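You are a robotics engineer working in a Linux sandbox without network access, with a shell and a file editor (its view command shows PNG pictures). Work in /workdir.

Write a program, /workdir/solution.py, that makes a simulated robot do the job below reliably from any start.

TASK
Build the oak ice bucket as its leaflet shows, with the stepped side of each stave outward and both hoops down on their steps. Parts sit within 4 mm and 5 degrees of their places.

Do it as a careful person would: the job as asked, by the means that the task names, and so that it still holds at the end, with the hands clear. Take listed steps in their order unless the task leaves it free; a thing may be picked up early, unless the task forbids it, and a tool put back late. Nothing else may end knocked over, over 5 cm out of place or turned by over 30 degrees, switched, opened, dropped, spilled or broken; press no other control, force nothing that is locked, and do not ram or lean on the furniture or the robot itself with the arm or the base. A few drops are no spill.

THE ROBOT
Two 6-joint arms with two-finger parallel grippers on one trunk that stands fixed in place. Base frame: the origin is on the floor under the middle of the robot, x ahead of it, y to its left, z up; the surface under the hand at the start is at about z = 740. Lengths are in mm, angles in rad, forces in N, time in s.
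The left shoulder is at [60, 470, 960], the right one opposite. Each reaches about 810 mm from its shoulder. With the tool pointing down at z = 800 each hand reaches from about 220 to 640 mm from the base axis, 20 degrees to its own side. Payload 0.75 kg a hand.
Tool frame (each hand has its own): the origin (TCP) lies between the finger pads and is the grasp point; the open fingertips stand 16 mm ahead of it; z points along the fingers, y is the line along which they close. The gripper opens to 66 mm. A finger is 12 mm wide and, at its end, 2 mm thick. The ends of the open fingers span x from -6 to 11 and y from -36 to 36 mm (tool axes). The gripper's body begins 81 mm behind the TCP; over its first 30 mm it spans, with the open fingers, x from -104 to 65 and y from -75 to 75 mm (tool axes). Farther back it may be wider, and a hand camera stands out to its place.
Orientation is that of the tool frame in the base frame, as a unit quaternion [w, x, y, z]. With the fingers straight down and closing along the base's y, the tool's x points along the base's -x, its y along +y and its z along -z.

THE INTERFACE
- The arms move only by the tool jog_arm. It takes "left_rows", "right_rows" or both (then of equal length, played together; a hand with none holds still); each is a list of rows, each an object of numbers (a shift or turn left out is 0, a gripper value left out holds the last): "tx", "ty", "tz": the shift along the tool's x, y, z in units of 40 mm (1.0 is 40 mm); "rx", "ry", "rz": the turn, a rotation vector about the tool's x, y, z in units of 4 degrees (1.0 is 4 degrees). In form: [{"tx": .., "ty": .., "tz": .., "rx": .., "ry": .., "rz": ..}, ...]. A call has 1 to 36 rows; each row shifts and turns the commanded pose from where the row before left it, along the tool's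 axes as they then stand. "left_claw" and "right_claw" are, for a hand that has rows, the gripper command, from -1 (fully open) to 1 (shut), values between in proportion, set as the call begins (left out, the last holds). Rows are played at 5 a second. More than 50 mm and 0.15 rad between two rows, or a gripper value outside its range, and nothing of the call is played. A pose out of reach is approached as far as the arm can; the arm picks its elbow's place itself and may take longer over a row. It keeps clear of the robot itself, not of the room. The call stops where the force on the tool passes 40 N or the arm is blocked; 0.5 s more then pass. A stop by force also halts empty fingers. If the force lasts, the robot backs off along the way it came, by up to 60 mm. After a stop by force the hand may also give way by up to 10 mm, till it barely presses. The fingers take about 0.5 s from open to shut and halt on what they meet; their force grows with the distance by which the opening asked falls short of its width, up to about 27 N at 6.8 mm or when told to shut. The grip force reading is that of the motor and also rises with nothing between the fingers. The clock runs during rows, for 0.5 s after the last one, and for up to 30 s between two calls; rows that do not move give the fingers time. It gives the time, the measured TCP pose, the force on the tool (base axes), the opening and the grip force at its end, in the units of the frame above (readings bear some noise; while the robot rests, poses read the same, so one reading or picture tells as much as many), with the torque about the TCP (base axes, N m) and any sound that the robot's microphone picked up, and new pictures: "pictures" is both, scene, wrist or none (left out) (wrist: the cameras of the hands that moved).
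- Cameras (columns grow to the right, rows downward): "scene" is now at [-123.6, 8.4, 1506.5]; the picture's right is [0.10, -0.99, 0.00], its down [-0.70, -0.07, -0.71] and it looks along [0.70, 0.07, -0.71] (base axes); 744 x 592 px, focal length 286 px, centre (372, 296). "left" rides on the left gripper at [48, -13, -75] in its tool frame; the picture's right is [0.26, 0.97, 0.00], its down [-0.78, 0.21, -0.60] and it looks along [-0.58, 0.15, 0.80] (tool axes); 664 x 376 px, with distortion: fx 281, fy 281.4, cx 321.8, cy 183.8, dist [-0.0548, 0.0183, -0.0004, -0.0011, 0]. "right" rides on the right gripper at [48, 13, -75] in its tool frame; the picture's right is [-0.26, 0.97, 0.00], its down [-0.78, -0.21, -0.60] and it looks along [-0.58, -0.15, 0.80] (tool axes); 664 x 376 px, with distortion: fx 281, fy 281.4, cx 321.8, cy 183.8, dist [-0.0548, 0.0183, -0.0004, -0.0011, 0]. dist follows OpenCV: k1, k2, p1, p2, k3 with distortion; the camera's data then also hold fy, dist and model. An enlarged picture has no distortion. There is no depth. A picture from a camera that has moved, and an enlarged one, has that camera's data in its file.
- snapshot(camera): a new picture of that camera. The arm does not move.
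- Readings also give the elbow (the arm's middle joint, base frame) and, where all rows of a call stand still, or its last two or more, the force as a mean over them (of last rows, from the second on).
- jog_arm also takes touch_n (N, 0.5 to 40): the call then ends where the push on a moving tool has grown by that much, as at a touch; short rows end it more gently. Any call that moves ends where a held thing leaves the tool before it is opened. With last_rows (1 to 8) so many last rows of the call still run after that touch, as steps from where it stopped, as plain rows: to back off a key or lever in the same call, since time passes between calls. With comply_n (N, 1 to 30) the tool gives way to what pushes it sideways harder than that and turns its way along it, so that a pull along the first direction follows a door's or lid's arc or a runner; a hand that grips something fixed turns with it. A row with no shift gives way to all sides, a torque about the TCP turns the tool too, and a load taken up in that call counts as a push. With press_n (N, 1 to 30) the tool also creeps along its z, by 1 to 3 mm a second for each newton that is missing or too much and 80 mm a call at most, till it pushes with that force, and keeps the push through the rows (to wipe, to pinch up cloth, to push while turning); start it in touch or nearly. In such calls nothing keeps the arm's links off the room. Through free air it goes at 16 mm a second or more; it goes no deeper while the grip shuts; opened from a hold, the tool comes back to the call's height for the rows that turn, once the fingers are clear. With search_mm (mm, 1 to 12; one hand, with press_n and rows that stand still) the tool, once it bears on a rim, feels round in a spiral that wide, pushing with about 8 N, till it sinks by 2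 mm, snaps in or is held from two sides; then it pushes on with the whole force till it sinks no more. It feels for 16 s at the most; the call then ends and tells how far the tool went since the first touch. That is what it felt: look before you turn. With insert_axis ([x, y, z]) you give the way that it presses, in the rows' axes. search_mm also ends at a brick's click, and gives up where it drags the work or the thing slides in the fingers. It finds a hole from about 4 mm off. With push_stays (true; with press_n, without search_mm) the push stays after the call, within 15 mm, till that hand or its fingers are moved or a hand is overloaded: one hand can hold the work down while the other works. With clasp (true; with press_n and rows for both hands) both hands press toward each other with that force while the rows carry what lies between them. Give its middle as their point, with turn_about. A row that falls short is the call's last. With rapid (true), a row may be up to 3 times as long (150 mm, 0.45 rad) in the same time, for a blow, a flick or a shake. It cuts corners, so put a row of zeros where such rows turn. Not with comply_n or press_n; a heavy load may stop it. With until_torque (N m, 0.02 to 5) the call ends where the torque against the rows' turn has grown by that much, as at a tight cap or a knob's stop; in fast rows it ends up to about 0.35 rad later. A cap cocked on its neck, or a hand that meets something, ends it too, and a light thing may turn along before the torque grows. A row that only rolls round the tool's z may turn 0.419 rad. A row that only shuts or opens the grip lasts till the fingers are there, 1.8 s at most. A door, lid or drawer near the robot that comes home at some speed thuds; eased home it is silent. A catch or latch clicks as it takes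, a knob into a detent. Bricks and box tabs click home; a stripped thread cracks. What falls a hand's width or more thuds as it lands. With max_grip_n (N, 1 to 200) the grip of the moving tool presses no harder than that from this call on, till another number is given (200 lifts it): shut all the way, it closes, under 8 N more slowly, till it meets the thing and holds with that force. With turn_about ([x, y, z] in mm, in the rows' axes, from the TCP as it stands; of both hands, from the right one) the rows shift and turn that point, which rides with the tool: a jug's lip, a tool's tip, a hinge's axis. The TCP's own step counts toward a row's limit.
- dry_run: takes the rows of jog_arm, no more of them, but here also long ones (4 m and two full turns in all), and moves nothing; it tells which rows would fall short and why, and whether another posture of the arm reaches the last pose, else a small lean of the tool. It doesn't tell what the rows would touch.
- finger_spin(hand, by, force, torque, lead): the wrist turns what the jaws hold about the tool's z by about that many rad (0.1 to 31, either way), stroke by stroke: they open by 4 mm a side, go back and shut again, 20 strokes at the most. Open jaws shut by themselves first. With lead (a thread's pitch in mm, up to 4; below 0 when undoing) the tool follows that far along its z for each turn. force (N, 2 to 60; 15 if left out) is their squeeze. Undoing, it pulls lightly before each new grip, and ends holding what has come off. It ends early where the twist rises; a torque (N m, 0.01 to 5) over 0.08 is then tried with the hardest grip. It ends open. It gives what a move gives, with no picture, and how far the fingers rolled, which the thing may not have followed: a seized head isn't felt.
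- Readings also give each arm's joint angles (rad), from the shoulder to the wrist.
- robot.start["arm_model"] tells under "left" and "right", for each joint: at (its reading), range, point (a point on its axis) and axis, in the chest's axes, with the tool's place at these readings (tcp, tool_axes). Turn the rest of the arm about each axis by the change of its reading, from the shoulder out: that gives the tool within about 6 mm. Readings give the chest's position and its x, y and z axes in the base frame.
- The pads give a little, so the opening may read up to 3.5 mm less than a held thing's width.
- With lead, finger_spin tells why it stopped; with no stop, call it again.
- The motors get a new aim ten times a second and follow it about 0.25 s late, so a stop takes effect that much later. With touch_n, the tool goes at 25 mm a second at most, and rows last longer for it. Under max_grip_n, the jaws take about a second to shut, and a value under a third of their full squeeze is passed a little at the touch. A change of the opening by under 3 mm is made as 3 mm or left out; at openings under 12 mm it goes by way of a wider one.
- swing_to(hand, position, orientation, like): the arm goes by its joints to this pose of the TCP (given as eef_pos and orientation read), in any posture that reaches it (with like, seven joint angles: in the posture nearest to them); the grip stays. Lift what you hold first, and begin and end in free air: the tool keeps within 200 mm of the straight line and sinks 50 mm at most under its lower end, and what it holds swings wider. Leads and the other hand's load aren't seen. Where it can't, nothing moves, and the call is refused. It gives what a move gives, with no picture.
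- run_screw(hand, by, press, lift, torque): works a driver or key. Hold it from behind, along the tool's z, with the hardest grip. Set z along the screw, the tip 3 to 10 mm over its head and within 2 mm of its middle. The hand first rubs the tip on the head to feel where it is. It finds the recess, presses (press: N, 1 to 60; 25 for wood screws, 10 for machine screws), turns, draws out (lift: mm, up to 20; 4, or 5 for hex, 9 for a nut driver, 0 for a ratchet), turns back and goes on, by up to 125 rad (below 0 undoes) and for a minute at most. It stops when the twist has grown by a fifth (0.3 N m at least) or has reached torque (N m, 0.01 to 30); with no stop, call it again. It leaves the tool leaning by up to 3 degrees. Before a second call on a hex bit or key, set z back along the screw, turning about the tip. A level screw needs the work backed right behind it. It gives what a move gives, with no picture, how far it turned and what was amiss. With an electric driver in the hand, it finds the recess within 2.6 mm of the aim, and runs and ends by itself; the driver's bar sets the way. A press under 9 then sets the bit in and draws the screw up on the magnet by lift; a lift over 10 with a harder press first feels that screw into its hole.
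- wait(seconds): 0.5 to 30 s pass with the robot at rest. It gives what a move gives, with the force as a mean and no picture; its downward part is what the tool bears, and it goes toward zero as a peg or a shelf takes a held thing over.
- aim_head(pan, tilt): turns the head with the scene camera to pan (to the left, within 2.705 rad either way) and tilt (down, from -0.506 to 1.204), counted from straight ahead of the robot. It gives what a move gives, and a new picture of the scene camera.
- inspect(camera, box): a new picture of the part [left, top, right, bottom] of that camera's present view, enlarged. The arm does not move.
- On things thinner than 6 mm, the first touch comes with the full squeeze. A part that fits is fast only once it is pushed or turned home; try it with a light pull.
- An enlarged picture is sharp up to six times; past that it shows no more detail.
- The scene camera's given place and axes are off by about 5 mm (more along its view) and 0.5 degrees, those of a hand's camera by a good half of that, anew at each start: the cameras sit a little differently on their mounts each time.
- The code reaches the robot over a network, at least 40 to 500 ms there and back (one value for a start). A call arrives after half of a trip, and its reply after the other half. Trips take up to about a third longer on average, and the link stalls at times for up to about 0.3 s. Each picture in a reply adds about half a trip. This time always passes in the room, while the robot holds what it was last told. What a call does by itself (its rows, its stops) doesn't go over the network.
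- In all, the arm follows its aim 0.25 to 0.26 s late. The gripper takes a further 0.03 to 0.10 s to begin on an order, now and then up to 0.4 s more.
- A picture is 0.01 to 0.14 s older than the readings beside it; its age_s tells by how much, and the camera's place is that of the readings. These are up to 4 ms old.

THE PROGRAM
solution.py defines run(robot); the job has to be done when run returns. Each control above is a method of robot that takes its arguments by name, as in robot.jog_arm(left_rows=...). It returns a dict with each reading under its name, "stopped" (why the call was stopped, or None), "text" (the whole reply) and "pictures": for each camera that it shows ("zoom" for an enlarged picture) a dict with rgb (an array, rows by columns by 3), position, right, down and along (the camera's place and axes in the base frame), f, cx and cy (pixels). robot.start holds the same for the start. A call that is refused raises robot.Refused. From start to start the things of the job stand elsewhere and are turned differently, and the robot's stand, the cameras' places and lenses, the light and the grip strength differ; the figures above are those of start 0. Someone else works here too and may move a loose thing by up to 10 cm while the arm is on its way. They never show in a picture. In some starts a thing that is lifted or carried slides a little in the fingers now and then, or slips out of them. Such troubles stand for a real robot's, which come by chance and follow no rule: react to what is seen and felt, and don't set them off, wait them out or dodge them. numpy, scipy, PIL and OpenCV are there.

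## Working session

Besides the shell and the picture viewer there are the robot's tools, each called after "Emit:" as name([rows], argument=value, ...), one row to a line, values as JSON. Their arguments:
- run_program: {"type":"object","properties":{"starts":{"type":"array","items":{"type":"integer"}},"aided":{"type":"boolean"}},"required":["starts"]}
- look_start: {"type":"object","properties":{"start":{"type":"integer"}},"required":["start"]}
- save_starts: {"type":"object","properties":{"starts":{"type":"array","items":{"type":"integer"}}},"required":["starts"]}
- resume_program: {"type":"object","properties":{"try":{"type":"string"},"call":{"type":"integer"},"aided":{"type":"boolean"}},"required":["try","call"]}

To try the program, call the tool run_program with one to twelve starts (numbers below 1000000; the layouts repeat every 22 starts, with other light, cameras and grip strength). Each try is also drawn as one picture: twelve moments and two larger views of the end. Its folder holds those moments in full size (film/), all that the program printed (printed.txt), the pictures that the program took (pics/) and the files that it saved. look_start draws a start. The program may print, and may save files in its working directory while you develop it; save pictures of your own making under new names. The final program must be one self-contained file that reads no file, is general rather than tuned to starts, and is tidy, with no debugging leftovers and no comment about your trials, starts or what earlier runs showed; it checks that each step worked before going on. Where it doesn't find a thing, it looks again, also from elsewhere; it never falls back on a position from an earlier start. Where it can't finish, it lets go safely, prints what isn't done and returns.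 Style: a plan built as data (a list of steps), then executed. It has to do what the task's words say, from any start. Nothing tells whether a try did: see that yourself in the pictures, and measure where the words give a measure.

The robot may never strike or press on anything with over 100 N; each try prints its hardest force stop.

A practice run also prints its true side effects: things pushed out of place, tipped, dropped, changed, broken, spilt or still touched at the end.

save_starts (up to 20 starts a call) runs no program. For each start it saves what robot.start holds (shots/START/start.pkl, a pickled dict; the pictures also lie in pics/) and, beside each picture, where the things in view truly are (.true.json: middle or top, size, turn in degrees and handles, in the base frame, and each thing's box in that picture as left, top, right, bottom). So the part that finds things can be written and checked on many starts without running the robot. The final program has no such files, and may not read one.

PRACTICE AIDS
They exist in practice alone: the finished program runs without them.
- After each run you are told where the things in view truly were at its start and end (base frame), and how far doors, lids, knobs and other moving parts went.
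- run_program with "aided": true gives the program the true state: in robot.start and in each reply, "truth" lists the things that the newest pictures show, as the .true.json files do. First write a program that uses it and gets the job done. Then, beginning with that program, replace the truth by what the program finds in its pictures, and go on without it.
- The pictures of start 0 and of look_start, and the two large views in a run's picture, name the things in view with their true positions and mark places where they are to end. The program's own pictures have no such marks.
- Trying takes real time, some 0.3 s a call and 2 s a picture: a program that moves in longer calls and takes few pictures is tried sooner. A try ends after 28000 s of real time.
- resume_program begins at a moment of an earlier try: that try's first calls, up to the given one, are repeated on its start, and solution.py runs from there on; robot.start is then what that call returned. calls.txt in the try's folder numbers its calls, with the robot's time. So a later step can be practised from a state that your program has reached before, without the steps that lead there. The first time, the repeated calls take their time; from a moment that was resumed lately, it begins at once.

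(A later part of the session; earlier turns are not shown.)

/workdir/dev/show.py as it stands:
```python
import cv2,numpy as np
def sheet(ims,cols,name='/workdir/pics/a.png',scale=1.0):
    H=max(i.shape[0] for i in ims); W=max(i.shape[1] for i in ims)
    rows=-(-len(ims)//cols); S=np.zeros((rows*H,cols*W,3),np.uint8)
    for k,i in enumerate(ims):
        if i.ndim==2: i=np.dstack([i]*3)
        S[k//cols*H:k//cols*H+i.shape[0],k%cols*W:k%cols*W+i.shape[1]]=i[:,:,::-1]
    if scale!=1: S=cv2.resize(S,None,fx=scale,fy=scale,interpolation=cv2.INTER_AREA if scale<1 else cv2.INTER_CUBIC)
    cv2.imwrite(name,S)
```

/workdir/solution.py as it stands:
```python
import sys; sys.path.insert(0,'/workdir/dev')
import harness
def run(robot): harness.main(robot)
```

```bash
cd /workdir; cat src/p70*.py src/p90*.py; cat dev/harness.py dev/see.py dev/build.py
```

```text
from p65_bottom import *
# --------------------------------------------- the hoops, the liner, the lid

YAWS = [frame(rot_z(yaw)) for yaw in np.arange(24) * np.pi / 12]
TILTS = (0, 0.2, -0.2, 0.4, -0.4, 0.6, -0.6, 0.75, -0.75)


def fingertips_at(point, tilt, flip, depth=0.0):
    """The tool pose whose fingers close along y and end this far past the point."""
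    return frame(rot_y(tilt) @ DOWN @ rot_z(flip), point) @ shift(-2, 0, depth - 16)


def release_height(part, G):
    """How low over the bottom a part can be brought before the fingers meet the staves."""
    return max(part.place, STAVE_TOP + 1.5 - hand(1, round(part.width) + 8).height(G))


def best_turn(arm, bench, part, G):
    """The least effort to bring a part, held by the grip G, onto the bucket; and the bucket's frame turned to suit."""
    heights = STAVE_TOP + 30, release_height(part, G) - 4
    return min(((effort(arm, [bench.bottom @ turn @ shift(z=z) @ G for z in heights]), bench.bottom @ turn)
                for turn in YAWS), key=lambda entry: entry[0])


def round_grip(rig, bench, part):
    """The best grip on a round part that also serves for putting it in its place."""
    P, options = bench.rounds[part.name], []
    cloud = near(bench.cloud(part), P[:3, 3], 330)
    opening = round(part.width) + 26
    for arm, tilt, flip in itertools.product(rig.arms.values(), TILTS, (0, np.pi)):
        G = fingertips_at((0, *part.grip), tilt, flip, part.depth - 3 * abs(tilt))
        placing = best_turn(arm, bench, part, G)[0] + 3 * tilt ** 2
        for T in P @ np.array(YAWS) @ G if placing < np.inf else []:
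            cost = placing + effort(arm, [T, T @ shift(z=-STAND_OFF), shift(z=60) @ T])
            cost += sum(2.0 for F in bench.failed_grips if alike(T, F, 25, 0.5))
            if cost < np.inf and hand(arm.side, opening).height(T) > TABLE_Z + 3:
                options.append(Grip(cost, arm, T, opening, part.width))
    own = np.float32(apply(P, part.points))
    for grip in sorted(options, key=lambda grip: grip.cost):
        body = hand(grip.arm.side, opening)
        if min(body.gap(grip.back(back), cloud) for back in (0, 30, 60)) > 5 and body.gap(grip.pose, own) > 2:
            return grip
    raise Trouble(f"there is no room to grip the {part.name}")


def find_round(rig, bench, part):
    """Looks for a round part from the head: where it was, then all over the table."""
    last = bench.rounds.pop(part.name, shift(480, -280, TRAY_Z))
    waiting = [other for other in ROUNDS if other not in bench.mounted]
    for spot, radius in ((last[:3, 3], 190), ((480, -250), 330), (bench.bottom[:3, 3], 260), ((480, 100), 380)):
        view = rig.look("scene", drum(spot, radius, TABLE_Z, TABLE_Z + 60)).besides(bench.bucket(), bench.bottom)
        for name, (T, _) in find_rounds(view, waiting).items():
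            if norm((T - bench.bottom)[:2, 3]) > 100:
                bench.rounds[name] = T
        if part.name in bench.rounds:
            return
    raise Trouble(f"the {part.name} is not to be seen")


def take_round(rig, bench, part):
    """Goes to a round part, makes sure of it from close by, grips it and lifts it."""
    grip, P = round_grip(rig, bench, part), bench.rounds[part.name]
    arm, back = grip.arm, -grip.pose[:3, 2]
    rig.travel(arm, arm.solve(grip.back(STAND_OFF), arm.easiest(grip.pose)), bench.cloud(), opening=grip.opening)
    view = rig.look(arm.name, apply(P, part.points * [1.15, 1.15, 1]))
    seen, _ = fit([view], part.shape, P, [4, 4, 3, 0.03, 0.03, 0], 30, freedom=(8, 8, 4, 0.05, 0.05, 1e-4))
    if support([view], part.shape, seen) < 0.4:
        raise Trouble(f"the {part.name} is not where it was seen")
    T = seen @ inv(P) @ grip.pose
    if rig.approach(arm, T, back) or shortfall(arm, T) > 5:
        bench.failed_grips.append(T)
        raise Trouble(f"the fingers did not get to the {part.name}")
    rig.grip(arm, 0, settle=5)
    arm.load, arm.held = part.shape, inv(arm.pose) @ seen
    del bench.rounds[part.name]
    rig.back_off(arm, 60 * UP)
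    try:
        measure_load(rig, arm)
    finally:
        if arm.load and (arm.pose @ arm.held)[2, 3] < seen[2, 3] + 15:
            bench.failed_grips.append(T)
            let_go(rig, arm, grip.opening, 30 * UP)
    if not arm.load:
        raise Trouble(f"the {part.name} did not come up with the hand")


def watch_bucket(rig, bench, arm):
    """Takes a hand to where it sees the bucket from its side."""
    middle = bench.bottom[:3, 3] + 80 * UP
    rig.travel(arm, vantage(arm, middle, (-0.1, arm.side, 0.9), 330, bench.cloud()), bench.cloud(), TABLE_Z + 40)


def put_round(rig, bench, arm, part):
    """Brings a part over the bucket, lowers it as far as the fingers allow and lets go."""
    other = rig.other(arm)
    cost, base = best_turn(arm, bench, part, inv(arm.held))
    if cost == np.inf:
        put_down(rig, bench, arm)
        raise Trouble(f"the {part.name} hangs so that its place is out of reach")
    aim = base @ shift(z=STAVE_TOP + 6)
    watch_bucket(rig, bench, other)
    rig.travel(arm, arm.easiest(shift(z=24) @ aim @ inv(arm.held)), bench.cloud(), TABLE_Z + 30)
    for _ in range(3):
        height = 6 + line_up(rig, bench, arm, aim, np.zeros(3), np.zeros(3), (0.7, 0.7), ("scene", other.name))
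        hover, depth = arm.command, STAVE_TOP - release_height(part, inv(arm.held))
        if (lower_in(rig, arm, height, max(7, depth + 3))
                and load_at_bucket(rig, bench, arm, ("scene", other.name))[2, 3]
                < base[2, 3] + STAVE_TOP - 0.6 * depth):
            break
        rig.send({arm: between(arm.command, shift(z=22) @ hover, 4) + between(shift(z=22) @ hover, hover, 4)})
    else:
        raise Trouble(f"the {part.name} did not go on")
    let_go(rig, arm, part.width + 10, 60 * UP)


def part_on_bucket(rig, bench, part):
    """The pose of a round part on the bucket, or None if it is not there."""
    for arm in rig.arms.values():
        watch_bucket(rig, bench, arm)
    views, _ = aligned_views(rig, bench, rig.right, drum(bench.bottom[:3, 3], 78, 800, 925), ("scene", "left"))
    leans = (-0.12, -0.06, 0, 0.06, 0.12) if part is not LINER else (0,)
    poses = [bench.bottom @ frame(rot([a, b, 0]), (0, 0, z)) for a in leans for b in leans
             for z in np.arange(part.place, STAVE_TOP + 8, 3)]
    P, _ = search(views, part.shape, np.array(poses), (3, 3, 6, 0.08, 0.08, 1e-4))
    return P if support(views, part.shape, P) > 0.35 else None


def press_down(rig, bench, part, P):
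    """Runs a fingertip down onto a ring where it stands highest, presses, and draws it outward there."""
    inner, height = part.circles[0]
    high = heading(bench.bottom[:2, 3] - P[:2, 3] - inner * P[:2, 2])
    opening, options = 30, []
    for arm, turn, tilt, flip in itertools.product(rig.arms.values(), (0, 0.25, -0.25, 0.5, -0.5), TILTS, (0, np.pi)):
        R = rot_z(high + turn - np.pi / 2)
        spot = apply(P, P[:3, :3].T @ R[:, 1] * (inner + 0.5) + height * UP)
        T = frame(R, spot) @ fingertips_at((0, -opening / 2, 0), tilt, flip, -6 * abs(np.sin(tilt)))
        over = max(25, bench.bottom[2, 3] + STAVE_TOP + 25 - spot[2])
        cost = effort(arm, [shift(z=-10) @ T, shift(z=over) @ T]) + 3 * tilt ** 2 + 4 * abs(turn)
        options.append((cost, arm, T, R[:, 1], over))
    cost, arm, T, out, over = min(options, key=lambda option: option[0])
    if cost == np.inf:
        raise Trouble(f"the {part.name} is out of reach")
    rig.travel(arm, arm.solve(shift(z=over) @ T, arm.easiest(T)), bench.cloud(), opening=opening)
    _, tool = aligned_views(rig, bench, arm, drum(bench.bottom[:3, 3], 75, 800, 880), ())
    T = shift(*(arm.pose - tool)[:3, 3]) @ T
    rig.approach(arm, shift(*2 * out + 5 * UP) @ T, UP, (over - 15, 4, 0))
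    for outward, down in ((-0.5, -3), (-0.5, 10), (8, 10)):
        rig.straight(arm, shift(*outward * out - down * UP) @ T, 2, settle=1)
    rig.back_off(arm, (over + 15) * UP)


def mount(rig, bench, part):
    """Fetches a round part, puts it on the bucket and sees it down to its place."""
    for _ in range(14):
        P = None if carrier(rig) or part.name in bench.rounds else part_on_bucket(rig, bench, part)
        if P is None:
            if not carrier(rig):
                for arm in rig.arms.values():
                    rest(rig, bench, arm)
                find_round(rig, bench, part)
                take_round(rig, bench, part)
            put_round(rig, bench, carrier(rig), part)
        elif abs(P[2, 3] - bench.bottom[2, 3] - part.place) + 60 * norm(P[:2, 2]) < 2.5:
            bench.mounted.append(part)
            return
        elif part is LID:
            bench.rounds[part.name] = P
            take_round(rig, bench, part)
        else:
            press_down(rig, bench, part, P)
    raise Trouble(f"the {part.name} does not go down to its place")


def clear_hands(rig, bench):
    for arm in rig.arms.values():
        rest(rig, bench, arm)
from p70_rounds import *
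# ----------------------------------------------------------------- the plan

@dataclass
class Step:
    name: str
    action: object
    arguments: tuple = ()
    tries: int = 5


def plan():
    return ([Step("learning where the hands are", learn_arms, tries=3),
             Step("finding the parts", find_parts, tries=3),
             Step("bringing the bottom within reach", draw_bottom)]
            + [Step(f"stave {number}", add_stave, (number,), tries=14) for number in range(1, SLOTS + 1)]
            + [Step(part.name, mount, (part,)) for part in ROUNDS]
            + [Step("taking the hands clear", clear_hands)])


def recover(rig, bench):
    """Backs both hands out into free air with what they hold, and looks for the bucket again."""
    for arm in rig.arms.values():
        rig.resync(arm)
    if bench.rack is None:
        return
    for arm in sorted(rig.arms.values(), key=lambda arm: arm.load is not None):
        around = np.r_[bench.cloud(), surface(rig.other(arm).placed(), 15)]
        if Body(arm.hulls()).gap(arm.pose, around) < 15 or arm.pose[2, 3] < TABLE_Z + 50:
            rig.back_off(arm, 50 * (UP if arm.load else -arm.pose[:3, 2]))
    for arm in rig.arms.values():
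        rest(rig, bench, arm)
    find_bucket(rig, bench)


def perform(rig, bench, step):
    """Tries a step till it has worked; tells whether it did."""
    for attempt in range(step.tries):
        try:
            if attempt:
                recover(rig, bench)
            step.action(rig, bench, *step.arguments)
            return True
        except (Trouble, rig.robot.Refused) as trouble:
            print(f"{step.name}: {trouble}")
    return False


def give_up(rig, bench):
    """Puts down what is held and takes the hands clear."""
    for action in (lambda: recover(rig, bench),
                   lambda: carrier(rig) and put_down(rig, bench, carrier(rig)),
                   lambda: recover(rig, bench)):
        with contextlib.suppress(Trouble, rig.robot.Refused):
            action()


def run(robot):
    rig, bench, steps = Rig(robot), Bench(), plan()
    for number, step in enumerate(steps):
        if not perform(rig, bench, step):
            give_up(rig, bench)
            print("Not done:", ", ".join(step.name for step in steps[number:]))
            return
    print("The ice bucket is built.")
"""Dev wrapper: runs the built program with tracing, fit logs and checkpoints."""
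import os; os.environ['OPENBLAS_NUM_THREADS']='1'
import sys,types,pickle,time,io,traceback,functools
sys.path.insert(0,'/workdir/dev')
import build,cv2,numpy as np
cv2.setNumThreads(1); np.set_printoptions(precision=1,suppress=True,linewidth=200)
def load(path=None):
    M=types.ModuleType('M'); sys.modules['M']=M; src=build.source()
    if path: open(path,'w').write(src)
    exec(compile(src,path or 'main.py','exec'),M.__dict__); return M
def desc(T): return '%s yaw %.0f tilt %.0f ny %.2f'%(T[:3,3].round(1),np.degrees(np.arctan2(T[1,0],T[0,0])),np.degrees(np.arccos(np.clip(T[2,2],-1,1))),T[2,1])
def dd(x): return np.r_[x[:3],np.degrees(x[3:])].round(1)
def consts(M):
    c={n:getattr(M,n) for n in ('STAVE','BOTTOM','RACK','BLACK_HOOP','BRASS_HOOP','LINER','LID')}
    c.update({n+'.shape':c[n].shape for n in ('BLACK_HOOP','BRASS_HOOP','LINER','LID')}); return c
def dump(M,obj,f):
    ids={id(v):k for k,v in consts(M).items()}
    class P(pickle.Pickler):
        def persistent_id(s,o):
            if id(o) in ids: return ids[id(o)]
            if isinstance(o,(Counting,M.SlotOrder)): return 'none'
            if isinstance(o,np.ndarray) and o.dtype==np.uint8 and o.ndim==3: return 'img %d %d'%o.shape[:2]
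    P(f).dump(obj)
def undump(M,f):
    c=consts(M)
    class U(pickle.Unpickler):
        def persistent_load(s,k): return None if k=='none' else np.zeros((*map(int,k.split()[1:]),3),np.uint8) if k.startswith('img') else c[k]
    return U(f).load()
class Counting:
    def __init__(s,robot,n=0): s.r,s.n,s.t=robot,n,robot.start.get('t',0); s.Refused=robot.Refused; s.start=robot.start; s.say=None; s.truth=robot.start.get('truth')
    def __getattr__(s,name):
        def f(**k):
            try: r=getattr(s.r,name)(**k)
            except s.Refused as e: s.n+=s.refused_counts; s.say('REFUSED',name,str(e)[:200]); raise
            s.n+=1; s.t=r.get('t',s.t); s.truth=r.get('truth',s.truth); s.last=r
            if r.get('stopped'): s.say('STOP',name,str(r['stopped'])[:160])
            elif name=='jog_arm' and 'short' in r.get('text',''): s.say('TEXT',[l for l in r['text'].split('\n') if 'short' in l][0][:200])
            return r
        return f
    refused_counts=1
TRACED='learn_arms find_parts draw_bottom survey take_stave hand_over regrip seat_stave line_up lower_in stands_in put_down recover choose_stave choose_grip lane rim_grip find_bucket measure_load mount take_round put_round part_on_bucket press_down round_grip'.split()
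def main(robot,resume=None,until=None,after=None,patch=None):
    M=load('main.py'); R=Counting(robot,resume[1] if resume else 0); out=open('trace.txt','w',buffering=1); flog=open('fits.pkl','wb'); os.makedirs('ck',exist_ok=True)
    def say(*a): print('%4d %5.0f'%(R.n,R.t),*a,file=out)
    R.say=M.say=say; M.desc,M.dd=desc,dd; state={'step':0}
    if resume:
        rig,bench,state['step']=undump(M,open('/workdir/runs/%s/ck/%d.pkl'%resume,'rb')); rig.robot=R
        for k,v in vars(M.Bench()).items(): bench.__dict__.setdefault(k,v)
    else: rig,bench=M.Rig(R),M.Bench()
    def ckpt(tag):
        with open('ck/%d.pkl'%R.n,'wb') as f: dump(M,(rig,bench,state['step']),f)
        say('ckpt',tag)
    M.ckpt=ckpt
    def short(x):
        if isinstance(x,M.Arm): return x.name
        if isinstance(x,M.Round): return x.name
        if isinstance(x,M.Grip): return 'Grip(%.1f %s w%.0f/%.0f z%s)'%(x.cost,x.arm.name,x.width,x.opening,(x.pose[:3,2]*10).round().astype(int))
        if isinstance(x,np.ndarray): return desc(x) if x.shape==(4,4) else str(x) if x.size<7 else str(x[-1]) if x.ndim==2 and x.shape[1]==2 else '.'
        if isinstance(x,(tuple,list)): return '('+', '.join(map(short,x[:3]))+(' ..%d'%len(x) if len(x)>3 else '')+')'
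        if isinstance(x,(M.Rig,M.Bench)): return ''
        return '%.2f'%x if isinstance(x,float) else str(x)
    def traced(name,f):
        @functools.wraps(f)
        def g(*a,**k):
            if name in('regrip','seat_stave','hand_over','survey','recover','take_round','put_round','part_on_bucket','press_down'): ckpt(name)
            if name in('take_stave','hand_over','seat_stave','put_down','recover','mount','take_round','put_round','press_down'): say('>',name,' '.join(filter(None,map(short,a[:4]))))
            c=time.process_time(); r=f(*a,**k)
            if name=='survey': say('survey','rack',desc(bench.rack)[:27],' '.join('%d(%.0f,%.0f,%.0f)'%(p,*S[:3,3]) for S,p in bench.staves))
            elif name=='measure_load': say('  held',a[1].name,'w%.1f'%a[1].width,'G',M.inv(a[1].held)[:3,3],'z',M.inv(a[1].held)[:3,2]*10,'y',M.inv(a[1].held)[:3,1]*10)
            elif name in('learn_arms','find_bucket'): say('bottom',desc(bench.bottom))
            elif name not in('choose_grip',) and r is not None: say('<',name,short(r),'cpu%.1f'%(time.process_time()-c))
            return r
        return g
    for n in TRACED:
        if hasattr(M,n): setattr(M,n,traced(n,getattr(M,n)))
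    look=M.Rig.look
    def look2(s,*a,**k):
        v=look(s,*a,**k); v.call=R.n; return v
    M.Rig.look=look2
    support=M.support; names={id(v):k for k,v in consts(M).items()}
    def support2(views,shape,T):
        r=support(views,shape,T); fr=sys._getframe(1); who=fr.f_code.co_name; nm=names.get(id(shape)) or (sorted(bench.filled),[p.name for p in bench.mounted])
        pickle.dump(dict(who=who,shape=nm,T=T,share=r,views=[(v.call,v.pose,np.packbits(v.hidden)) for v in views]),flog); flog.flush()
        extra=''
        if who in('load_at_bucket','part_on_bucket') and shape is not M.STAVE:
            say('    %s'%who[:7],len(views),'%.2f'%r,T[:3,3]-bench.bottom[:3,3],'n',np.degrees(T[:2,2]),state.pop('b',''))
        elif who=='load_at_bucket':
            H=min((M.seat(bench.bottom,k) for k in range(12)),key=lambda H:M.norm((H-T)[:2,3])); D=M.inv(H)@T; extra='tip %s rot %s'%(M.apply(D,M.TIP)-[0,0,M.SHOULDER],np.degrees(M.rotvec(D[:3,:3])))
            say('    at',len(views),'%.2f'%r,extra,state.pop('b',''))
        elif who=='bucket_in': state['b']=state.get('b','')[-60:]+' b%.2f%s'%(r,dd(M.difference(bench.bottom,T))[[0,1,2,5]])
        elif who=='take_stave': say('    close %.2f'%r,dd(M.difference(fr.f_locals['S'],T)))
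        elif who=='hand_over': say('    taker %.2f'%r,dd(M.difference(fr.f_locals['guess'],T)))
        elif who=='measure_load': say('    inhand %.2f'%r,dd(M.difference(fr.f_locals['guess'],T)))
        elif who=='stands_in': say('    stands %.2f'%r,dd(M.difference(fr.f_locals['home'],T)),state.pop('b',''))
        elif who in('find_bucket','<setcomp>') and shape is M.STAVE: r>.35 and say('    slot? %.2f'%r)
        else: say('    %s %.2f'%(who,r),desc(T))
        return r
    M.support=support2
    fs=M.find_staves
    def fs2(views,*a,**k):
        r=fs(views,*a,**k); pickle.dump(dict(who='survey',shape='STAVE',T=[T for T,_ in r],share=[p for _,p in r],views=[(v.call,v.pose,np.packbits(v.hidden)) for v in views]),flog); flog.flush(); return r
    M.find_staves=fs2
    sf=M.shortfall
    def sf2(arm,T):
        say('    reach',arm.name,dd(M.inv(T)[:3,:3].repeat(1,0) is None or M.difference(np.eye(4),M.inv(T)@arm.pose))); return sf(arm,T)
    M.shortfall=sf2
    gr=M.Rig.grip
    def gr2(s,arm,o,**k):
        r=gr(s,arm,o,**k)
        if o==0: say('    shut',arm.name,'%.1f'%arm.width)
        return r
    M.Rig.grip=gr2
    M.print=lambda *a:say('PRINT',*a)
    if patch: patch(M,rig,bench)
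    try:
        steps=M.plan()
        for n in range(state['step'],len(steps) if until is None else min(until,len(steps))):
            state['step']=n; say('=====',steps[n].name,'cpu %.0f'%time.process_time()); ckpt('step')
            if not M.perform(rig,bench,steps[n]): say('FAILED'); print('FAILED',steps[n].name); M.give_up(rig,bench); break
        else:
            state['step']+=1; ckpt('end')
            if after: after(M,rig,bench)
    except Exception: say(traceback.format_exc()); print(traceback.format_exc()[-200:])
    print('filled',len(bench.filled),'mounted',len(bench.mounted),'t %.0f calls %d cpu %.0f'%(R.t,R.n,time.process_time()))
"""see.py RUN call[:who] ...  draws the logged fits on the picture of that call"""
from harness import *
import json,glob
from show import sheet
M=load(); COL=[(0,255,0),(0,255,255),(255,0,255),(255,255,255),(0,90,255),(255,0,0)]
def fits(run):
    f=open(f'/workdir/runs/{run}/fits.pkl','rb')
    while True:
        try: yield pickle.load(f)
        except EOFError: return
def pic(run,call):
    f=glob.glob(f'/workdir/runs/{run}/pics/*{call+1:03d}_zoom.png'); f=[x for x in f if int(os.path.basename(x).split('_')[0])==call+1][0]
    p=json.load(open(f[:-3]+'json')); p['rgb']=cv2.imread(f)[:,:,::-1].copy(); return p
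def view(run,call,pose,hidden):
    class V(M.View):
        def depths(s,h):
            m=M.View.depths(s,h)
            if not hasattr(s,'hidden'): m[np.unpackbits(hidden)[:s.height*s.width].reshape(s.height,s.width)[::2,::2]>0]=1
            return m
    return V(pic(run,call),pose)
def shape(n):
    if isinstance(n,str): return consts(M)[n]
    b=M.Bench(); b.filled=n[0]; b.mounted=[p for p in M.ROUNDS if p.name in n[1]]; return b.bucket()
def draw(v,items,scale=1,im=None,col=0):
    if im is None:
        im=cv2.resize(v.rgb,None,fx=scale,fy=scale,interpolation=cv2.INTER_CUBIC)
        h=cv2.resize(np.uint8(v.hidden),im.shape[1::-1],interpolation=cv2.INTER_NEAREST)>0; im[h]=im[h]*[1,.8,1]+[0,50,0]
    for n,(sh,T) in enumerate(items):
        m=M.Match(v.behind(sh.placed(T)) if isinstance(sh,M.Assembly) else v,sh,T[None])
        for x,y,nx,ny,w in zip(m.x[0],m.y[0],m.nx[0],m.ny[0],m.length[0]):
            if w>0: cv2.line(im,tuple(np.int32((np.array([x-ny,y+nx])+.5)*scale*8-4)),tuple(np.int32((np.array([x+ny,y-nx])+.5)*scale*8-4)),COL[(n+col)%6],1,cv2.LINE_AA,3)
    return im
if __name__=='__main__':
    run=os.path.basename(glob.glob('/workdir/runs/'+sys.argv[1])[0]); F=list(fits(run)); ims=[]; sc=float(os.environ.get('S',1))
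    for c in map(int,sys.argv[2:]):
        im=None; n=0; last={}
        for f in F:
            for call,pose,h in f['views']:
                if call==c: last[f['who']]=(f,pose,h)
        for f,pose,h in last.values():
            Ts=f['T'] if isinstance(f['T'],list) else [f['T']]
            im=draw(view(run,c,pose,h),[(shape(f['shape']),T) for T in Ts],sc,im,n); n+=1
        if im is None: im=cv2.resize(pic(run,c)['rgb'],None,fx=sc,fy=sc)
        cv2.putText(im,str(c),(5,20),0,.6,(255,255,0),2); ims.append(im)
    sheet(ims,int(os.environ.get('C',2)))
import glob,re,sys
def source():
    parts=[re.sub(r'^from p\d\d_\w+ import \*\n','',open(f).read(),flags=re.M).strip('\n') for f in sorted(glob.glob('/workdir/src/p*.py'))]
    return '\n\n\n'.join(parts)+'\n'
if __name__=='__main__':
    open(sys.argv[1] if len(sys.argv)>1 else '/workdir/solution.py','w').write(source())
```

```bash
cd /workdir; for k in 0 1 2 6 8 3 5 7 9; do echo "=== $k"; grep -E "PRINT|STOP|FAILED|REFUSED|Traceback" runs/019_start$k/trace.txt | cut -c1-170 | awk '{print}' | head -50; done
```

```text
=== 0
 298   539 PRINT stave 4: the other hand did not get hold of the stave
 300   542 REFUSED swing_to it found no way there; nothing moved
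 305   552 REFUSED swing_to it found no way there; nothing moved
 311   556 PRINT stave 4: the stave has slid in the fingers
 329   594 PRINT stave 4: the other hand did not get hold of the stave
 347   628 PRINT stave 4: the other hand did not get hold of the stave
 364   660 PRINT stave 4: the other hand did not get hold of the stave
 379   692 PRINT stave 4: the other hand did not get hold of the stave
 397   724 PRINT stave 4: the other hand did not get hold of the stave
 415   757 PRINT stave 4: the other hand did not get hold of the stave
 433   790 PRINT stave 4: the other hand did not get hold of the stave
 455   829 PRINT stave 4: the right hand's camera does not show what it should hold
 466   851 PRINT stave 4: the right hand's camera does not show what it should hold
 477   876 PRINT stave 4: the right hand's camera does not show what it should hold
 488   901 PRINT stave 4: the right hand's camera does not show what it should hold
 499   926 PRINT stave 4: the right hand's camera does not show what it should hold
 499   926 FAILED
=== 1
 241   442 PRINT stave 3: the other hand did not get hold of the stave
 317   584 STOP jog_arm stopped in row 3 (left hand): the held thing left the tool; the commanded pose is now the measured one
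 317   584 PRINT stave 4: what the left hand held has slipped out
 618  1093 PRINT stave 8: the left arm finds no free way
 730  1287 PRINT stave 8: what the hand holds has slid in the fingers
 999  1762 REFUSED swing_to it found no way there; nothing moved
1002  1765 STOP swing_to stopped (left hand): the arm was blocked (hand on the robot's body); the commanded pose is now the measured one
1005  1768 STOP swing_to stopped (left hand): the arm was blocked (hand on the robot's body); the commanded pose is now the measured one
1006  1768 PRINT stave 12: no grip on a stave could be settled
1025  1804 PRINT stave 12: the fingers did not get hold of a stave
1047  1845 PRINT stave 12: the fingers did not get hold of a stave
1060  1870 PRINT stave 12: a stave is not where it was seen
1070  1890 PRINT stave 12: no stave is found that can be gripped
1083  1914 PRINT stave 12: a stave is not where it was seen
1096  1940 PRINT stave 12: a stave is not where it was seen
1115  1982 PRINT stave 12: the fingers did not get hold of a stave
1128  2008 PRINT stave 12: a stave is not where it was seen
1148  2051 PRINT stave 12: the fingers did not get hold of a stave
1162  2079 PRINT stave 12: a stave is not where it was seen
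1182  2122 PRINT stave 12: the fingers did not get hold of a stave
1202  2162 PRINT stave 12: the fingers did not get hold of a stave
1222  2200 PRINT stave 12: the fingers did not get hold of a stave
1222  2200 FAILED
=== 2
 710  1246 PRINT stave 9: what the hand holds has slid in the fingers
1053  1817 PRINT stave 12: the stave did not go into its slot
1139  1973 PRINT stave 12: the stave did not go into its slot
1237  2139 PRINT stave 12: the stave did not go into its slot
1422  2425 PRINT brass hoop: what the hand holds has slid in the fingers
1435  2447 PRINT brass hoop: what the hand holds has slid in the fingers
1534  2611 REFUSED swing_to it found no way there; nothing moved
1534  2611 PRINT lid: the left arm finds no free way
1535  2614 PRINT lid: the left arm finds no free way
1535  2614 PRINT lid: the left arm finds no free way
1535  2614 PRINT lid: the left arm finds no free way
1535  2614 PRINT lid: the left arm finds no free way
1535  2614 FAILED
1536  2620 STOP jog_arm stopped in row 7 (left hand): the arm was blocked (hand on the other arm); the commanded pose is now the measured one
=== 6
 364   592 PRINT stave 5: the other hand did not get hold of the stave
 532   812 PRINT stave 5: the stave did not go into its slot
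 672   982 PRINT stave 5: the stave did not go into its slot
1061  1572 PRINT stave 11: a stave is not where it was seen
1074  1596 PRINT stave 11: a stave is not where it was seen
1088  1632 PRINT stave 11: a stave is not where it was seen
1102  1656 PRINT stave 11: a stave is not where it was seen
1115  1680 PRINT stave 11: a stave is not where it was seen
1131  1708 PRINT stave 11: a stave is not where it was seen
1146  1746 PRINT stave 11: a stave is not where it was seen
1159  1770 PRINT stave 11: a stave is not where it was seen
1173  1804 PRINT stave 11: a stave is not where it was seen
1184  1821 PRINT stave 11: a stave is not where it was seen
1351  2069 PRINT stave 12: what the hand holds has slid in the fingers
1365  2094 PRINT stave 12: the stave has slid in the fingers
1370  2106 PRINT stave 12: the hands find no place to meet
1375  2112 PRINT stave 12: the hands find no place to meet
1380  2117 PRINT stave 12: the hands find no place to meet
1385  2122 PRINT stave 12: the hands find no place to meet
1390  2127 PRINT stave 12: the hands find no place to meet
1395  2133 PRINT stave 12: the hands find no place to meet
1400  2138 PRINT stave 12: the hands find no place to meet
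1405  2143 PRINT stave 12: the hands find no place to meet
1410  2148 PRINT stave 12: the hands find no place to meet
1415  2153 PRINT stave 12: the hands find no place to meet
1420  2158 PRINT stave 12: the hands find no place to meet
1425  2164 PRINT stave 12: the hands find no place to meet
1425  2164 FAILED
=== 8
 694  1102 PRINT stave 11: the fingers did not get hold of a stave
 715  1140 PRINT stave 11: the fingers did not get hold of a stave
 727  1167 REFUSED swing_to it found no way there; nothing moved
 730  1169 STOP swing_to stopped (left hand): the arm was blocked (hand on the robot's body); the commanded pose is now the measured one
 733  1171 STOP swing_to stopped (left hand): the arm was blocked (hand on the robot's body); the commanded pose is now the measured one
 734  1171 PRINT stave 11: no grip on a stave could be settled
 757  1218 PRINT stave 11: there is no room to grip a stave
 778  1256 PRINT stave 11: the fingers did not get hold of a stave
 790  1283 STOP swing_to stopped (left hand): the arm was blocked (hand on the robot's body); the commanded pose is now the measured one
 793  1286 STOP swing_to stopped (left hand): the arm was blocked (hand on the robot's body); the commanded pose is now the measured one
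 796  1287 REFUSED swing_to it found no way there; nothing moved
 797  1287 PRINT stave 11: no grip on a stave could be settled
 809  1306 REFUSED swing_to it found no way there; nothing moved
 815  1314 PRINT stave 11: the fingers did not get hold of a stave
 833  1340 PRINT stave 11: the fingers did not get hold of a stave
 845  1367 REFUSED swing_to it found no way there; nothing moved
 851  1374 PRINT stave 11: the fingers did not get hold of a stave
 879  1416 PRINT stave 11: the stave has slid in the fingers
 884  1429 PRINT stave 11: the hands find no place to meet
 889  1434 PRINT stave 11: the hands find no place to meet
 894  1439 PRINT stave 11: the hands find no place to meet
 899  1444 PRINT stave 11: the hands find no place to meet
 899  1444 FAILED
=== 3
 498   786 STOP jog_arm stopped in row 4 (left hand): the held thing left the tool; the commanded pose is now the measured one
 498   786 PRINT stave 7: what the left hand held has slipped out
 570   900 STOP jog_arm stopped in row 4 (left hand): the held thing left the tool; the commanded pose is now the measured one
 570   900 PRINT stave 8: what the left hand held has slipped out
 589   935 STOP jog_arm stopped in row 4 (left hand): the held thing left the tool; the commanded pose is now the measured one
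 589   935 PRINT stave 8: what the left hand held has slipped out
 724  1146 PRINT stave 10: the fingers did not get hold of a stave
=== 5
 825  1308 REFUSED swing_to it found no way there; nothing moved
 826  1308 PRINT stave 12: a stave is not where it was seen
 846  1352 PRINT stave 12: the fingers did not get hold of a stave
=== 7
 453   668 PRINT stave 7: the stave has slid in the fingers
 623   913 PRINT stave 9: the other hand did not get hold of the stave
 818  1176 PRINT stave 12: no stave is found that can be gripped
=== 9
 858  1370 PRINT stave 12: a stave is not where it was seen
```

```bash
cd /workdir; awk '$1>=255 && $1<=470' runs/019_start0/trace.txt | grep -v ckpt | cut -c1-210
```

```text
 257   459     at 2 0.61 tip [0.1 0.2 4.3] rot [-0.1 -1.1 -0.2]  b0.84[-0.7  0.5  0.7  0. ] b0.75[ 0.2  0.  -0.2  0.1]
 257   459 < line_up 0.80 cpu3.6
 260   469 < lower_in True cpu0.0
 262   469     at 2 0.52 tip [  1.2  -0.2 -13.6] rot [ 0.2  0.2 -0.8]  b0.85[-0.7  0.8  0.7 -0. ] b0.75[0.2 0.1 0.  0.1]
 267   476     stands 0.61 [ 0.3 -0.3 -0.4 -0.1  0.1  0.1]  b0.69[-0.8  0.8  0.4  0. ] b0.71[-0.   0.   0.2  0.1]
 267   476 < stands_in -0.41 cpu0.7
 270   484     find_bucket 0.75 [443.9  46.3 765.7] yaw -1 tilt 0 ny -0.00
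 270   484 bottom [443.9  46.3 765.7] yaw -1 tilt 0 ny -0.00
 270   484 ===== stave 4 cpu 61
 275   492 survey rack [567.2 272.  740. ] yaw -0  905(385,279,752) 833(484,329,767) 671(362,335,745) 621(460,292,763) 442(560,409,759) 406(642,248,813) 316(618,398,757) 290(661,101,741) 173(291,324,818) 147(29
 275   492 < choose_stave ([641.6 247.7 812.9] yaw 90 tilt 0 ny -0.00, Grip(0.3 left w35/51 z[ 5  0 -9])) cpu1.0
 275   492 > take_stave [641.6 247.7 812.9] yaw 90 tilt 0 ny -0.00 Grip(0.3 left w35/51 z[ 5  0 -9])
 278   504     close 0.77 [-0.1  0.9 -2.5 -0.1  0.3 -0.6]
 281   510     reach left [ 1.   0.4 -1.9  0.   0.  -0.2]
 282   512     shut left 33.1
 285   516     inhand 0.54 [-1.4 -1.1 -0.7 -1.4  2.4 -0.2]
 285   516     inhand 0.50 [ 9.6 -2.8  1.9 -5.8 -8.2 -0.2]
 285   516   held left w33.1 G [ 2.6 12.5  5.7] z [ 0.9 -3.5 -9.3] y [-9.9  0.  -1. ]
 285   516 > hand_over left ([  2.    2.5 -47. ] yaw 180 tilt 0 ny -0.00, [ -2.    2.5 -47. ] yaw 0 tilt 0 ny 0.00, [ -2.9   2.5 -46.7] yaw 180 tilt 34 ny 0.00 ..6)
 290   528     taker 0.13 [ 0.1 -2.3  1.1  0.   1.6  1.7]
 291   528     inhand 0.50 [-0.1 -0.6 -1.6  2.1  0.8  0.3]
 291   528     inhand 0.51 [-0.2 -1.5 -1.3  3.4 -0.2  0.9]
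 291   528   held left w33.1 G [ 0.9 11.8  6.5] z [ 0.5 -3.6 -9.3] y [-10.   -0.2  -0.5]
 292   528     taker 0.13 [ 0.7  0.3 -2.7 -3.8  0.9 -0.4]
 293   528     inhand 0.49 [ 0.   0.8 -1.  -0.3  1.4 -0.2]
 293   528     inhand 0.40 [ 0.1  0.  -0.3 -1.4  4.3 -0.4]
 293   528   held left w33.1 G [ 1.1 12.1  6.5] z [ 0.2 -3.6 -9.3] y [-10.    0.5  -0.4]
 296   536     reach right [ -8.9   4.7 -10.6  -1.5  -0.7   0.5]
 298   539 PRINT stave 4: the other hand did not get hold of the stave
 298   539 > recover 
 299   542 TEXT left hand out of reach, approached as far as the arm can: row 10 (row 10: the arm can't take that pose from this posture; short by 6.0 mm and 0.017 rad)
 300   542 REFUSED swing_to it found no way there; nothing moved
 303   547     find_bucket 0.75 [443.9  46.3 765.7] yaw -1 tilt 0 ny -0.00
 303   547 bottom [443.9  46.3 765.7] yaw -1 tilt 0 ny -0.00
 303   547 > hand_over left ([  2.    2.5 -47. ] yaw 180 tilt 0 ny -0.00, [ -2.    2.5 -47. ] yaw 0 tilt 0 ny 0.00, [ -2.9   2.5 -46.7] yaw 180 tilt 34 ny 0.00 ..6)
 304   552 TEXT left hand out of reach, approached as far as the arm can: row 10 (row 10: joint 2 at its end (1 is at the shoulder); short by 11.0 mm and 0.017 rad)
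 305   552 REFUSED swing_to it found no way there; nothing moved
 308   556     taker 0.00 [0. 0. 0. 0. 0. 0.]
 309   556     inhand 0.69 [ 1.7 -0.1 -1.4  2.  -2.8 -0.4]
 309   556     inhand 0.67 [ 1.4  0.9 -1.6  1.8 -2.8 -0.4]
 309   556   held left w33.1 G [-1.  14.1  6.2] z [ 0.2 -3.4 -9.4] y [-10.    0.   -0.2]
 310   556     taker 0.00 [0. 0. 0. 0. 0. 0.]
 311   556     inhand 0.68 [-0.5 -0.1 -1.   0.9  0.2 -0.1]
 311   556     inhand 0.70 [-0.4 -0.6 -1.8  2.2  0.7 -0.2]
 311   556   held left w33.1 G [-2.1 14.1  6.8] z [-0.2 -3.4 -9.4] y [-10.    0.    0.2]
 311   556 PRINT stave 4: the stave has slid in the fingers
 311   556 > recover 
 316   571     find_bucket 0.75 [443.9  46.3 765.7] yaw -1 tilt 0 ny -0.00
 316   571 bottom [443.9  46.3 765.7] yaw -1 tilt 0 ny -0.00
 316   571 > hand_over left ([  2.    2.5 -47. ] yaw 180 tilt 0 ny -0.00, [ -2.    2.5 -47. ] yaw 0 tilt 0 ny 0.00, [ -2.9   2.5 -46.7] yaw 180 tilt 34 ny 0.00 ..6)
 321   583     taker 0.22 [-0.4 -0.7  5.6 -0.4 -0.8 -2.3]
 322   583     inhand 0.67 [-0.5 -0.1  0.1 -0.2 -0.2 -0.1]
 322   583     inhand 0.65 [-1.1  0.1  0.4 -0.4  0.1 -0.2]
 322   583   held left w33.1 G [-2.6 13.9  6.3] z [-0.3 -3.4 -9.4] y [-10.    0.1   0.2]
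 323   583     taker 0.21 [ 2.7  2.7  1.  -0.9  0.4  0.2]
 324   583     inhand 0.65 [ 0.3  0.9 -1.1  1.3  0.6  2.1]
 324   583     inhand 0.65 [ 0.6  0.2 -0.9  0.7  0.7  1.4]
 324   583   held left w33.1 G [-1.3 13.8  6.2] z [ 0.  -3.4 -9.4] y [-10.    0.1  -0.1]
 327   590     reach right [-8.4  2.4 -9.3 -0.9 -1.   0.5]
 329   594 PRINT stave 4: the other hand did not get hold of the stave
 329   594 > recover 
 334   605     find_bucket 0.75 [443.9  46.3 765.7] yaw -1 tilt 0 ny -0.00
 334   605 bottom [443.9  46.3 765.7] yaw -1 tilt 0 ny -0.00
 334   605 > hand_over left ([  2.    2.5 -47. ] yaw 180 tilt 0 ny -0.00, [ -2.    2.5 -47. ] yaw 0 tilt 0 ny 0.00, [ -2.9   2.5 -46.7] yaw 180 tilt 34 ny 0.00 ..6)
 339   617     taker 0.19 [5.2 4.  3.8 0.5 2.2 0.2]
 340   617     inhand 0.66 [-0.3 -1.4 -0.1 -1.2 -1.3 -2.8]
 340   617     inhand 0.66 [-1.  -1.4  0.3 -1.5 -1.5 -3.3]
 340   617   held left w33.1 G [-2.4 14.2  7.5] z [-0.6 -3.4 -9.4] y [-10.    0.1   0.6]
 341   617     taker 0.20 [ 0.8 -3.4  6.6 -1.2 -0.4 -2.2]
 342   617     inhand 0.65 [-1.8 -0.4  0.7 -1.1 -0.9 -2.1]
 342   617     inhand 0.65 [-2.6  0.2  1.1 -1.3 -0.2 -1.9]
 342   617   held left w33.1 G [-4.6 14.1  6.8] z [-1.  -3.3 -9.4] y [-9.9  0.2  1. ]
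 345   624     reach right [-8.6  2.  -8.8 -0.8 -1.   0.7]
 347   628 PRINT stave 4: the other hand did not get hold of the stave
 347   628 > recover 
 352   639     find_bucket 0.75 [443.9  46.3 765.7] yaw -1 tilt 0 ny -0.00
 352   639 bottom [443.9  46.3 765.7] yaw -1 tilt 0 ny -0.00
 352   639 > hand_over left ([  2.    2.5 -47. ] yaw 180 tilt 0 ny -0.00, [ -2.    2.5 -47. ] yaw 0 tilt 0 ny 0.00, [ -2.9   2.5 -46.7] yaw 180 tilt 34 ny 0.00 ..6)
 357   650     taker 0.36 [ 1.9  1.8 -1.  -0.6 -0.1  0.1]
 358   650     inhand 0.59 [-0.3 -1.   1.3 -1.8 -0.8 -0.5]
 358   650     inhand 0.73 [-0.6 -0.2  1.6 -1.4 -0.6 -0.3]
 358   650   held left w33.1 G [-5.8 13.3  6.5] z [-1.2 -3.5 -9.3] y [-9.9  0.1  1.2]
 359   650     taker 0.40 [-1.  -1.3  1.3 -0.4  0.4 -0.6]
 362   657     reach right [-1.9 -5.6 -3.4  0.8 -0.5 -0.1]
 364   660 PRINT stave 4: the other hand did not get hold of the stave
 364   660 > recover 
 369   671     find_bucket 0.75 [443.9  46.3 765.7] yaw -1 tilt 0 ny -0.00
 369   671 bottom [443.9  46.3 765.7] yaw -1 tilt 0 ny -0.00
 369   671 > hand_over left ([  2.    2.5 -47. ] yaw 180 tilt 0 ny -0.00, [ -2.    2.5 -47. ] yaw 0 tilt 0 ny 0.00, [ -2.9   2.5 -46.7] yaw 180 tilt 34 ny 0.00 ..6)
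 374   682     taker 0.42 [ 0.7  3.1  0.  -1.2 -0.1 -0.4]
 377   688     reach right [-2.4 -6.6 -4.1  0.9 -0.4 -0. ]
 379   692 PRINT stave 4: the other hand did not get hold of the stave
 379   692 > recover 
 384   702     find_bucket 0.75 [443.9  46.3 765.7] yaw -1 tilt 0 ny -0.00
 384   702 bottom [443.9  46.3 765.7] yaw -1 tilt 0 ny -0.00
 384   702 > hand_over left ([  2.    2.5 -47. ] yaw 180 tilt 0 ny -0.00, [ -2.    2.5 -47. ] yaw 0 tilt 0 ny 0.00, [ -2.9   2.5 -46.7] yaw 180 tilt 34 ny 0.00 ..6)
 389   713     taker 0.25 [-1.4  1.4 -1.4  0.2  0.3 -0.3]
 390   713     inhand 0.73 [ 1.1 -0.1  0.9 -1.2  0.1  0.5]
 390   713     inhand 0.73 [ 1.   0.1  1.  -1.1  0.1  0.6]
 390   713   held left w32.7 G [-5.8 11.7  6.4] z [-1.2 -3.6 -9.2] y [-9.9  0.1  1.3]
 391   713     taker 0.36 [ 1.1  0.5  5.3 -4.   0.5  1.9]
 392   713     inhand 0.73 [-0.3  0.1 -0.2 -0.   0.1 -0. ]
 392   713     inhand 0.72 [-0.2  0.6 -0.3  0.6  0.2  0.4]
 392   713   held left w32.7 G [-5.8 11.7  6. ] z [-1.1 -3.6 -9.2] y [-9.9  0.1  1.2]
 395   720     reach right [-1.6 -7.  -2.8  0.7 -0.2  0. ]
 397   724 PRINT stave 4: the other hand did not get hold of the stave
 397   724 > recover 
 402   735     find_bucket 0.75 [443.9  46.3 765.7] yaw -1 tilt 0 ny -0.00
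 402   735 bottom [443.9  46.3 765.7] yaw -1 tilt 0 ny -0.00
 402   735 > hand_over left ([  2.    2.5 -47. ] yaw 180 tilt 0 ny -0.00, [ -2.    2.5 -47. ] yaw 0 tilt 0 ny 0.00, [ -2.9   2.5 -46.7] yaw 180 tilt 34 ny 0.00 ..6)
 407   746     taker 0.29 [ 0.  -0.7 -2.8 -0.9 -0.  -1.7]
 408   746     inhand 0.72 [ 0.2  0.4 -0.1 -1.3 -0.1 -0.5]
 408   746     inhand 0.71 [-0.1  0.5  0.3  0.1 -0.   0.6]
 408   746   held left w32.7 G [-6.2 11.2  5.3] z [-1.1 -3.7 -9.2] y [-9.9  0.1  1.1]
 409   746     taker 0.28 [ 1.9 -2.8 -1.2 -1.2 -1.3  0.1]
 410   746     inhand 0.57 [-0.3 -1.  -0.2 -1.1 -0.3 -0.7]
 410   746     inhand 0.73 [-0.4 -0.8 -0.2 -0.9  0.  -0.7]
 410   746   held left w32.7 G [-6.1 11.1  6.1] z [-1.2 -3.7 -9.2] y [-9.9  0.1  1.3]
 413   753     reach right [-2.9 -6.1 -3.1  0.7 -0.3 -0.2]
 415   757 PRINT stave 4: the other hand did not get hold of the stave
 415   757 > recover 
 420   768     find_bucket 0.75 [443.9  46.3 765.7] yaw -1 tilt 0 ny -0.00
 420   768 bottom [443.9  46.3 765.7] yaw -1 tilt 0 ny -0.00
 420   768 > hand_over left ([  2.    2.5 -47. ] yaw 180 tilt 0 ny -0.00, [ -2.    2.5 -47. ] yaw 0 tilt 0 ny 0.00, [ -2.9   2.5 -46.7] yaw 180 tilt 34 ny 0.00 ..6)
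 425   779     taker 0.38 [-1.2 -3.7  1.2 -1.5 -1.3  0.6]
 426   779     inhand 0.72 [ 0.5  0.2 -0.   0.7 -0.2  1. ]
 426   779     inhand 0.71 [ 0.5  0.7 -0.   1.2 -0.1  1.4]
 426   779   held left w32.7 G [-5.6 10.7  5.3] z [-0.9 -3.8 -9.2] y [-10.    0.1   1. ]
 427   779     taker 0.32 [ 1.5 -0.2 -0.6 -0.8  0.7  0.2]
 428   779     inhand 0.72 [-0.8 -0.5  1.  -1.9 -0.2 -1.4]
 428   779     inhand 0.72 [-0.9 -0.3  1.1 -1.7 -0.1 -1.3]
 428   779   held left w32.7 G [-6.2 10.6  6.1] z [-1.3 -3.8 -9.2] y [-9.9  0.1  1.3]
 431   786     reach right [-1.5 -6.6 -4.3  0.7 -0.3  0.1]
 433   790 PRINT stave 4: the other hand did not get hold of the stave
 433   790 > recover 
 438   800     find_bucket 0.75 [443.9  46.3 765.7] yaw -1 tilt 0 ny -0.00
 438   800 bottom [443.9  46.3 765.7] yaw -1 tilt 0 ny -0.00
 438   800 > hand_over left ([  2.    2.5 -47. ] yaw 180 tilt 0 ny -0.00, [ -2.    2.5 -47. ] yaw 0 tilt 0 ny 0.00, [ -2.9   2.5 -46.7] yaw 180 tilt 34 ny 0.00 ..6)
 443   812     taker 0.36 [-0.6  2.4 -1.  -0.5  0.6  0.8]
 444   812     inhand 0.68 [-0.8 -0.   1.5 -2.  -0.2 -1.2]
 444   812     inhand 0.55 [-1.   0.3  2.  -2.2  1.1 -1.3]
 444   812   held left w32.7 G [-7.8 10.2  6.2] z [-1.7 -3.8 -9.1] y [-9.8  0.3  1.8]
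 445   812     taker 0.39 [-0.2  1.7  4.4 -2.9 -1.1  0.9]
 446   812     inhand 0.62 [ 0.9  3.  -1.5  5.6 -1.3  4.6]
 446   812     inhand 0.62 [ 1.1  2.7 -1.7  5.8 -0.9  4.6]
 446   812   held left w32.7 G [-6.9 10.1  1.9] z [-0.5 -3.8 -9.2] y [-10.    0.1   0.5]
 449   819     reach right [ 0.8 -1.6 -0.7 -0.1  0.3  0.1]
 450   821     shut right 14.1
 455   829     inhand 0.27 [-0.   5.   2.  -1.3  4.1  4.5]
 455   829     inhand 0.26 [-0.5  4.6  2.2 -1.2  4.   4.9]
 455   829 PRINT stave 4: the right hand's camera does not show what it should hold
 455   829 > recover 
 460   838     find_bucket 0.75 [443.9  46.3 765.7] yaw -1 tilt 0 ny -0.00
 460   838 bottom [443.9  46.3 765.7] yaw -1 tilt 0 ny -0.00
 460   838 > hand_over right ([ 2.  -0.5 52. ] yaw 180 tilt 180 ny 0.00)
 465   851     taker 0.21 [ 0.6  0.8 -0.1 -0.1  0.5  0.8]
 466   851     inhand 0.12 [ 1.8  1.5  1.1 -9.5  0.1 -2.4]
 466   851     inhand 0.17 [ 1.2 -2.9  7.6 16.   7.2  3.5]
 466   851 PRINT stave 4: the right hand's camera does not show what it should hold
 466   851 > recover 
```

```bash
cd /workdir/dev; python see.py 019_start0 278 285 290 293 374 455
```

```text
Traceback (most recent call last):
  File "/workdir/dev/see.py", line 42, in <module>
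    im=draw(view(run,c,pose,h),[(shape(f['shape']),T) for T in Ts],sc,im,n); n+=1
            ~~~~^^^^^^^^^^^^^^
  File "/workdir/dev/see.py", line 20, in view
    return V(pic(run,call),pose)
  File "main.py", line 315, in __init__
  File "/workdir/dev/see.py", line 18, in depths
    if not hasattr(s,'hidden'): m[np.unpackbits(hidden)[:s.height*s.width].reshape(s.height,s.width)[::2,::2]>0]=1
                                  ~~~~~~~~~~~~~~~~~~~~~~~~~~~~~~~~~~~~~~~~~~~~~~~~^^^^^^^^^^^^^^^^^^
ValueError: cannot reshape array of size 250328 into shape (592,744)
```

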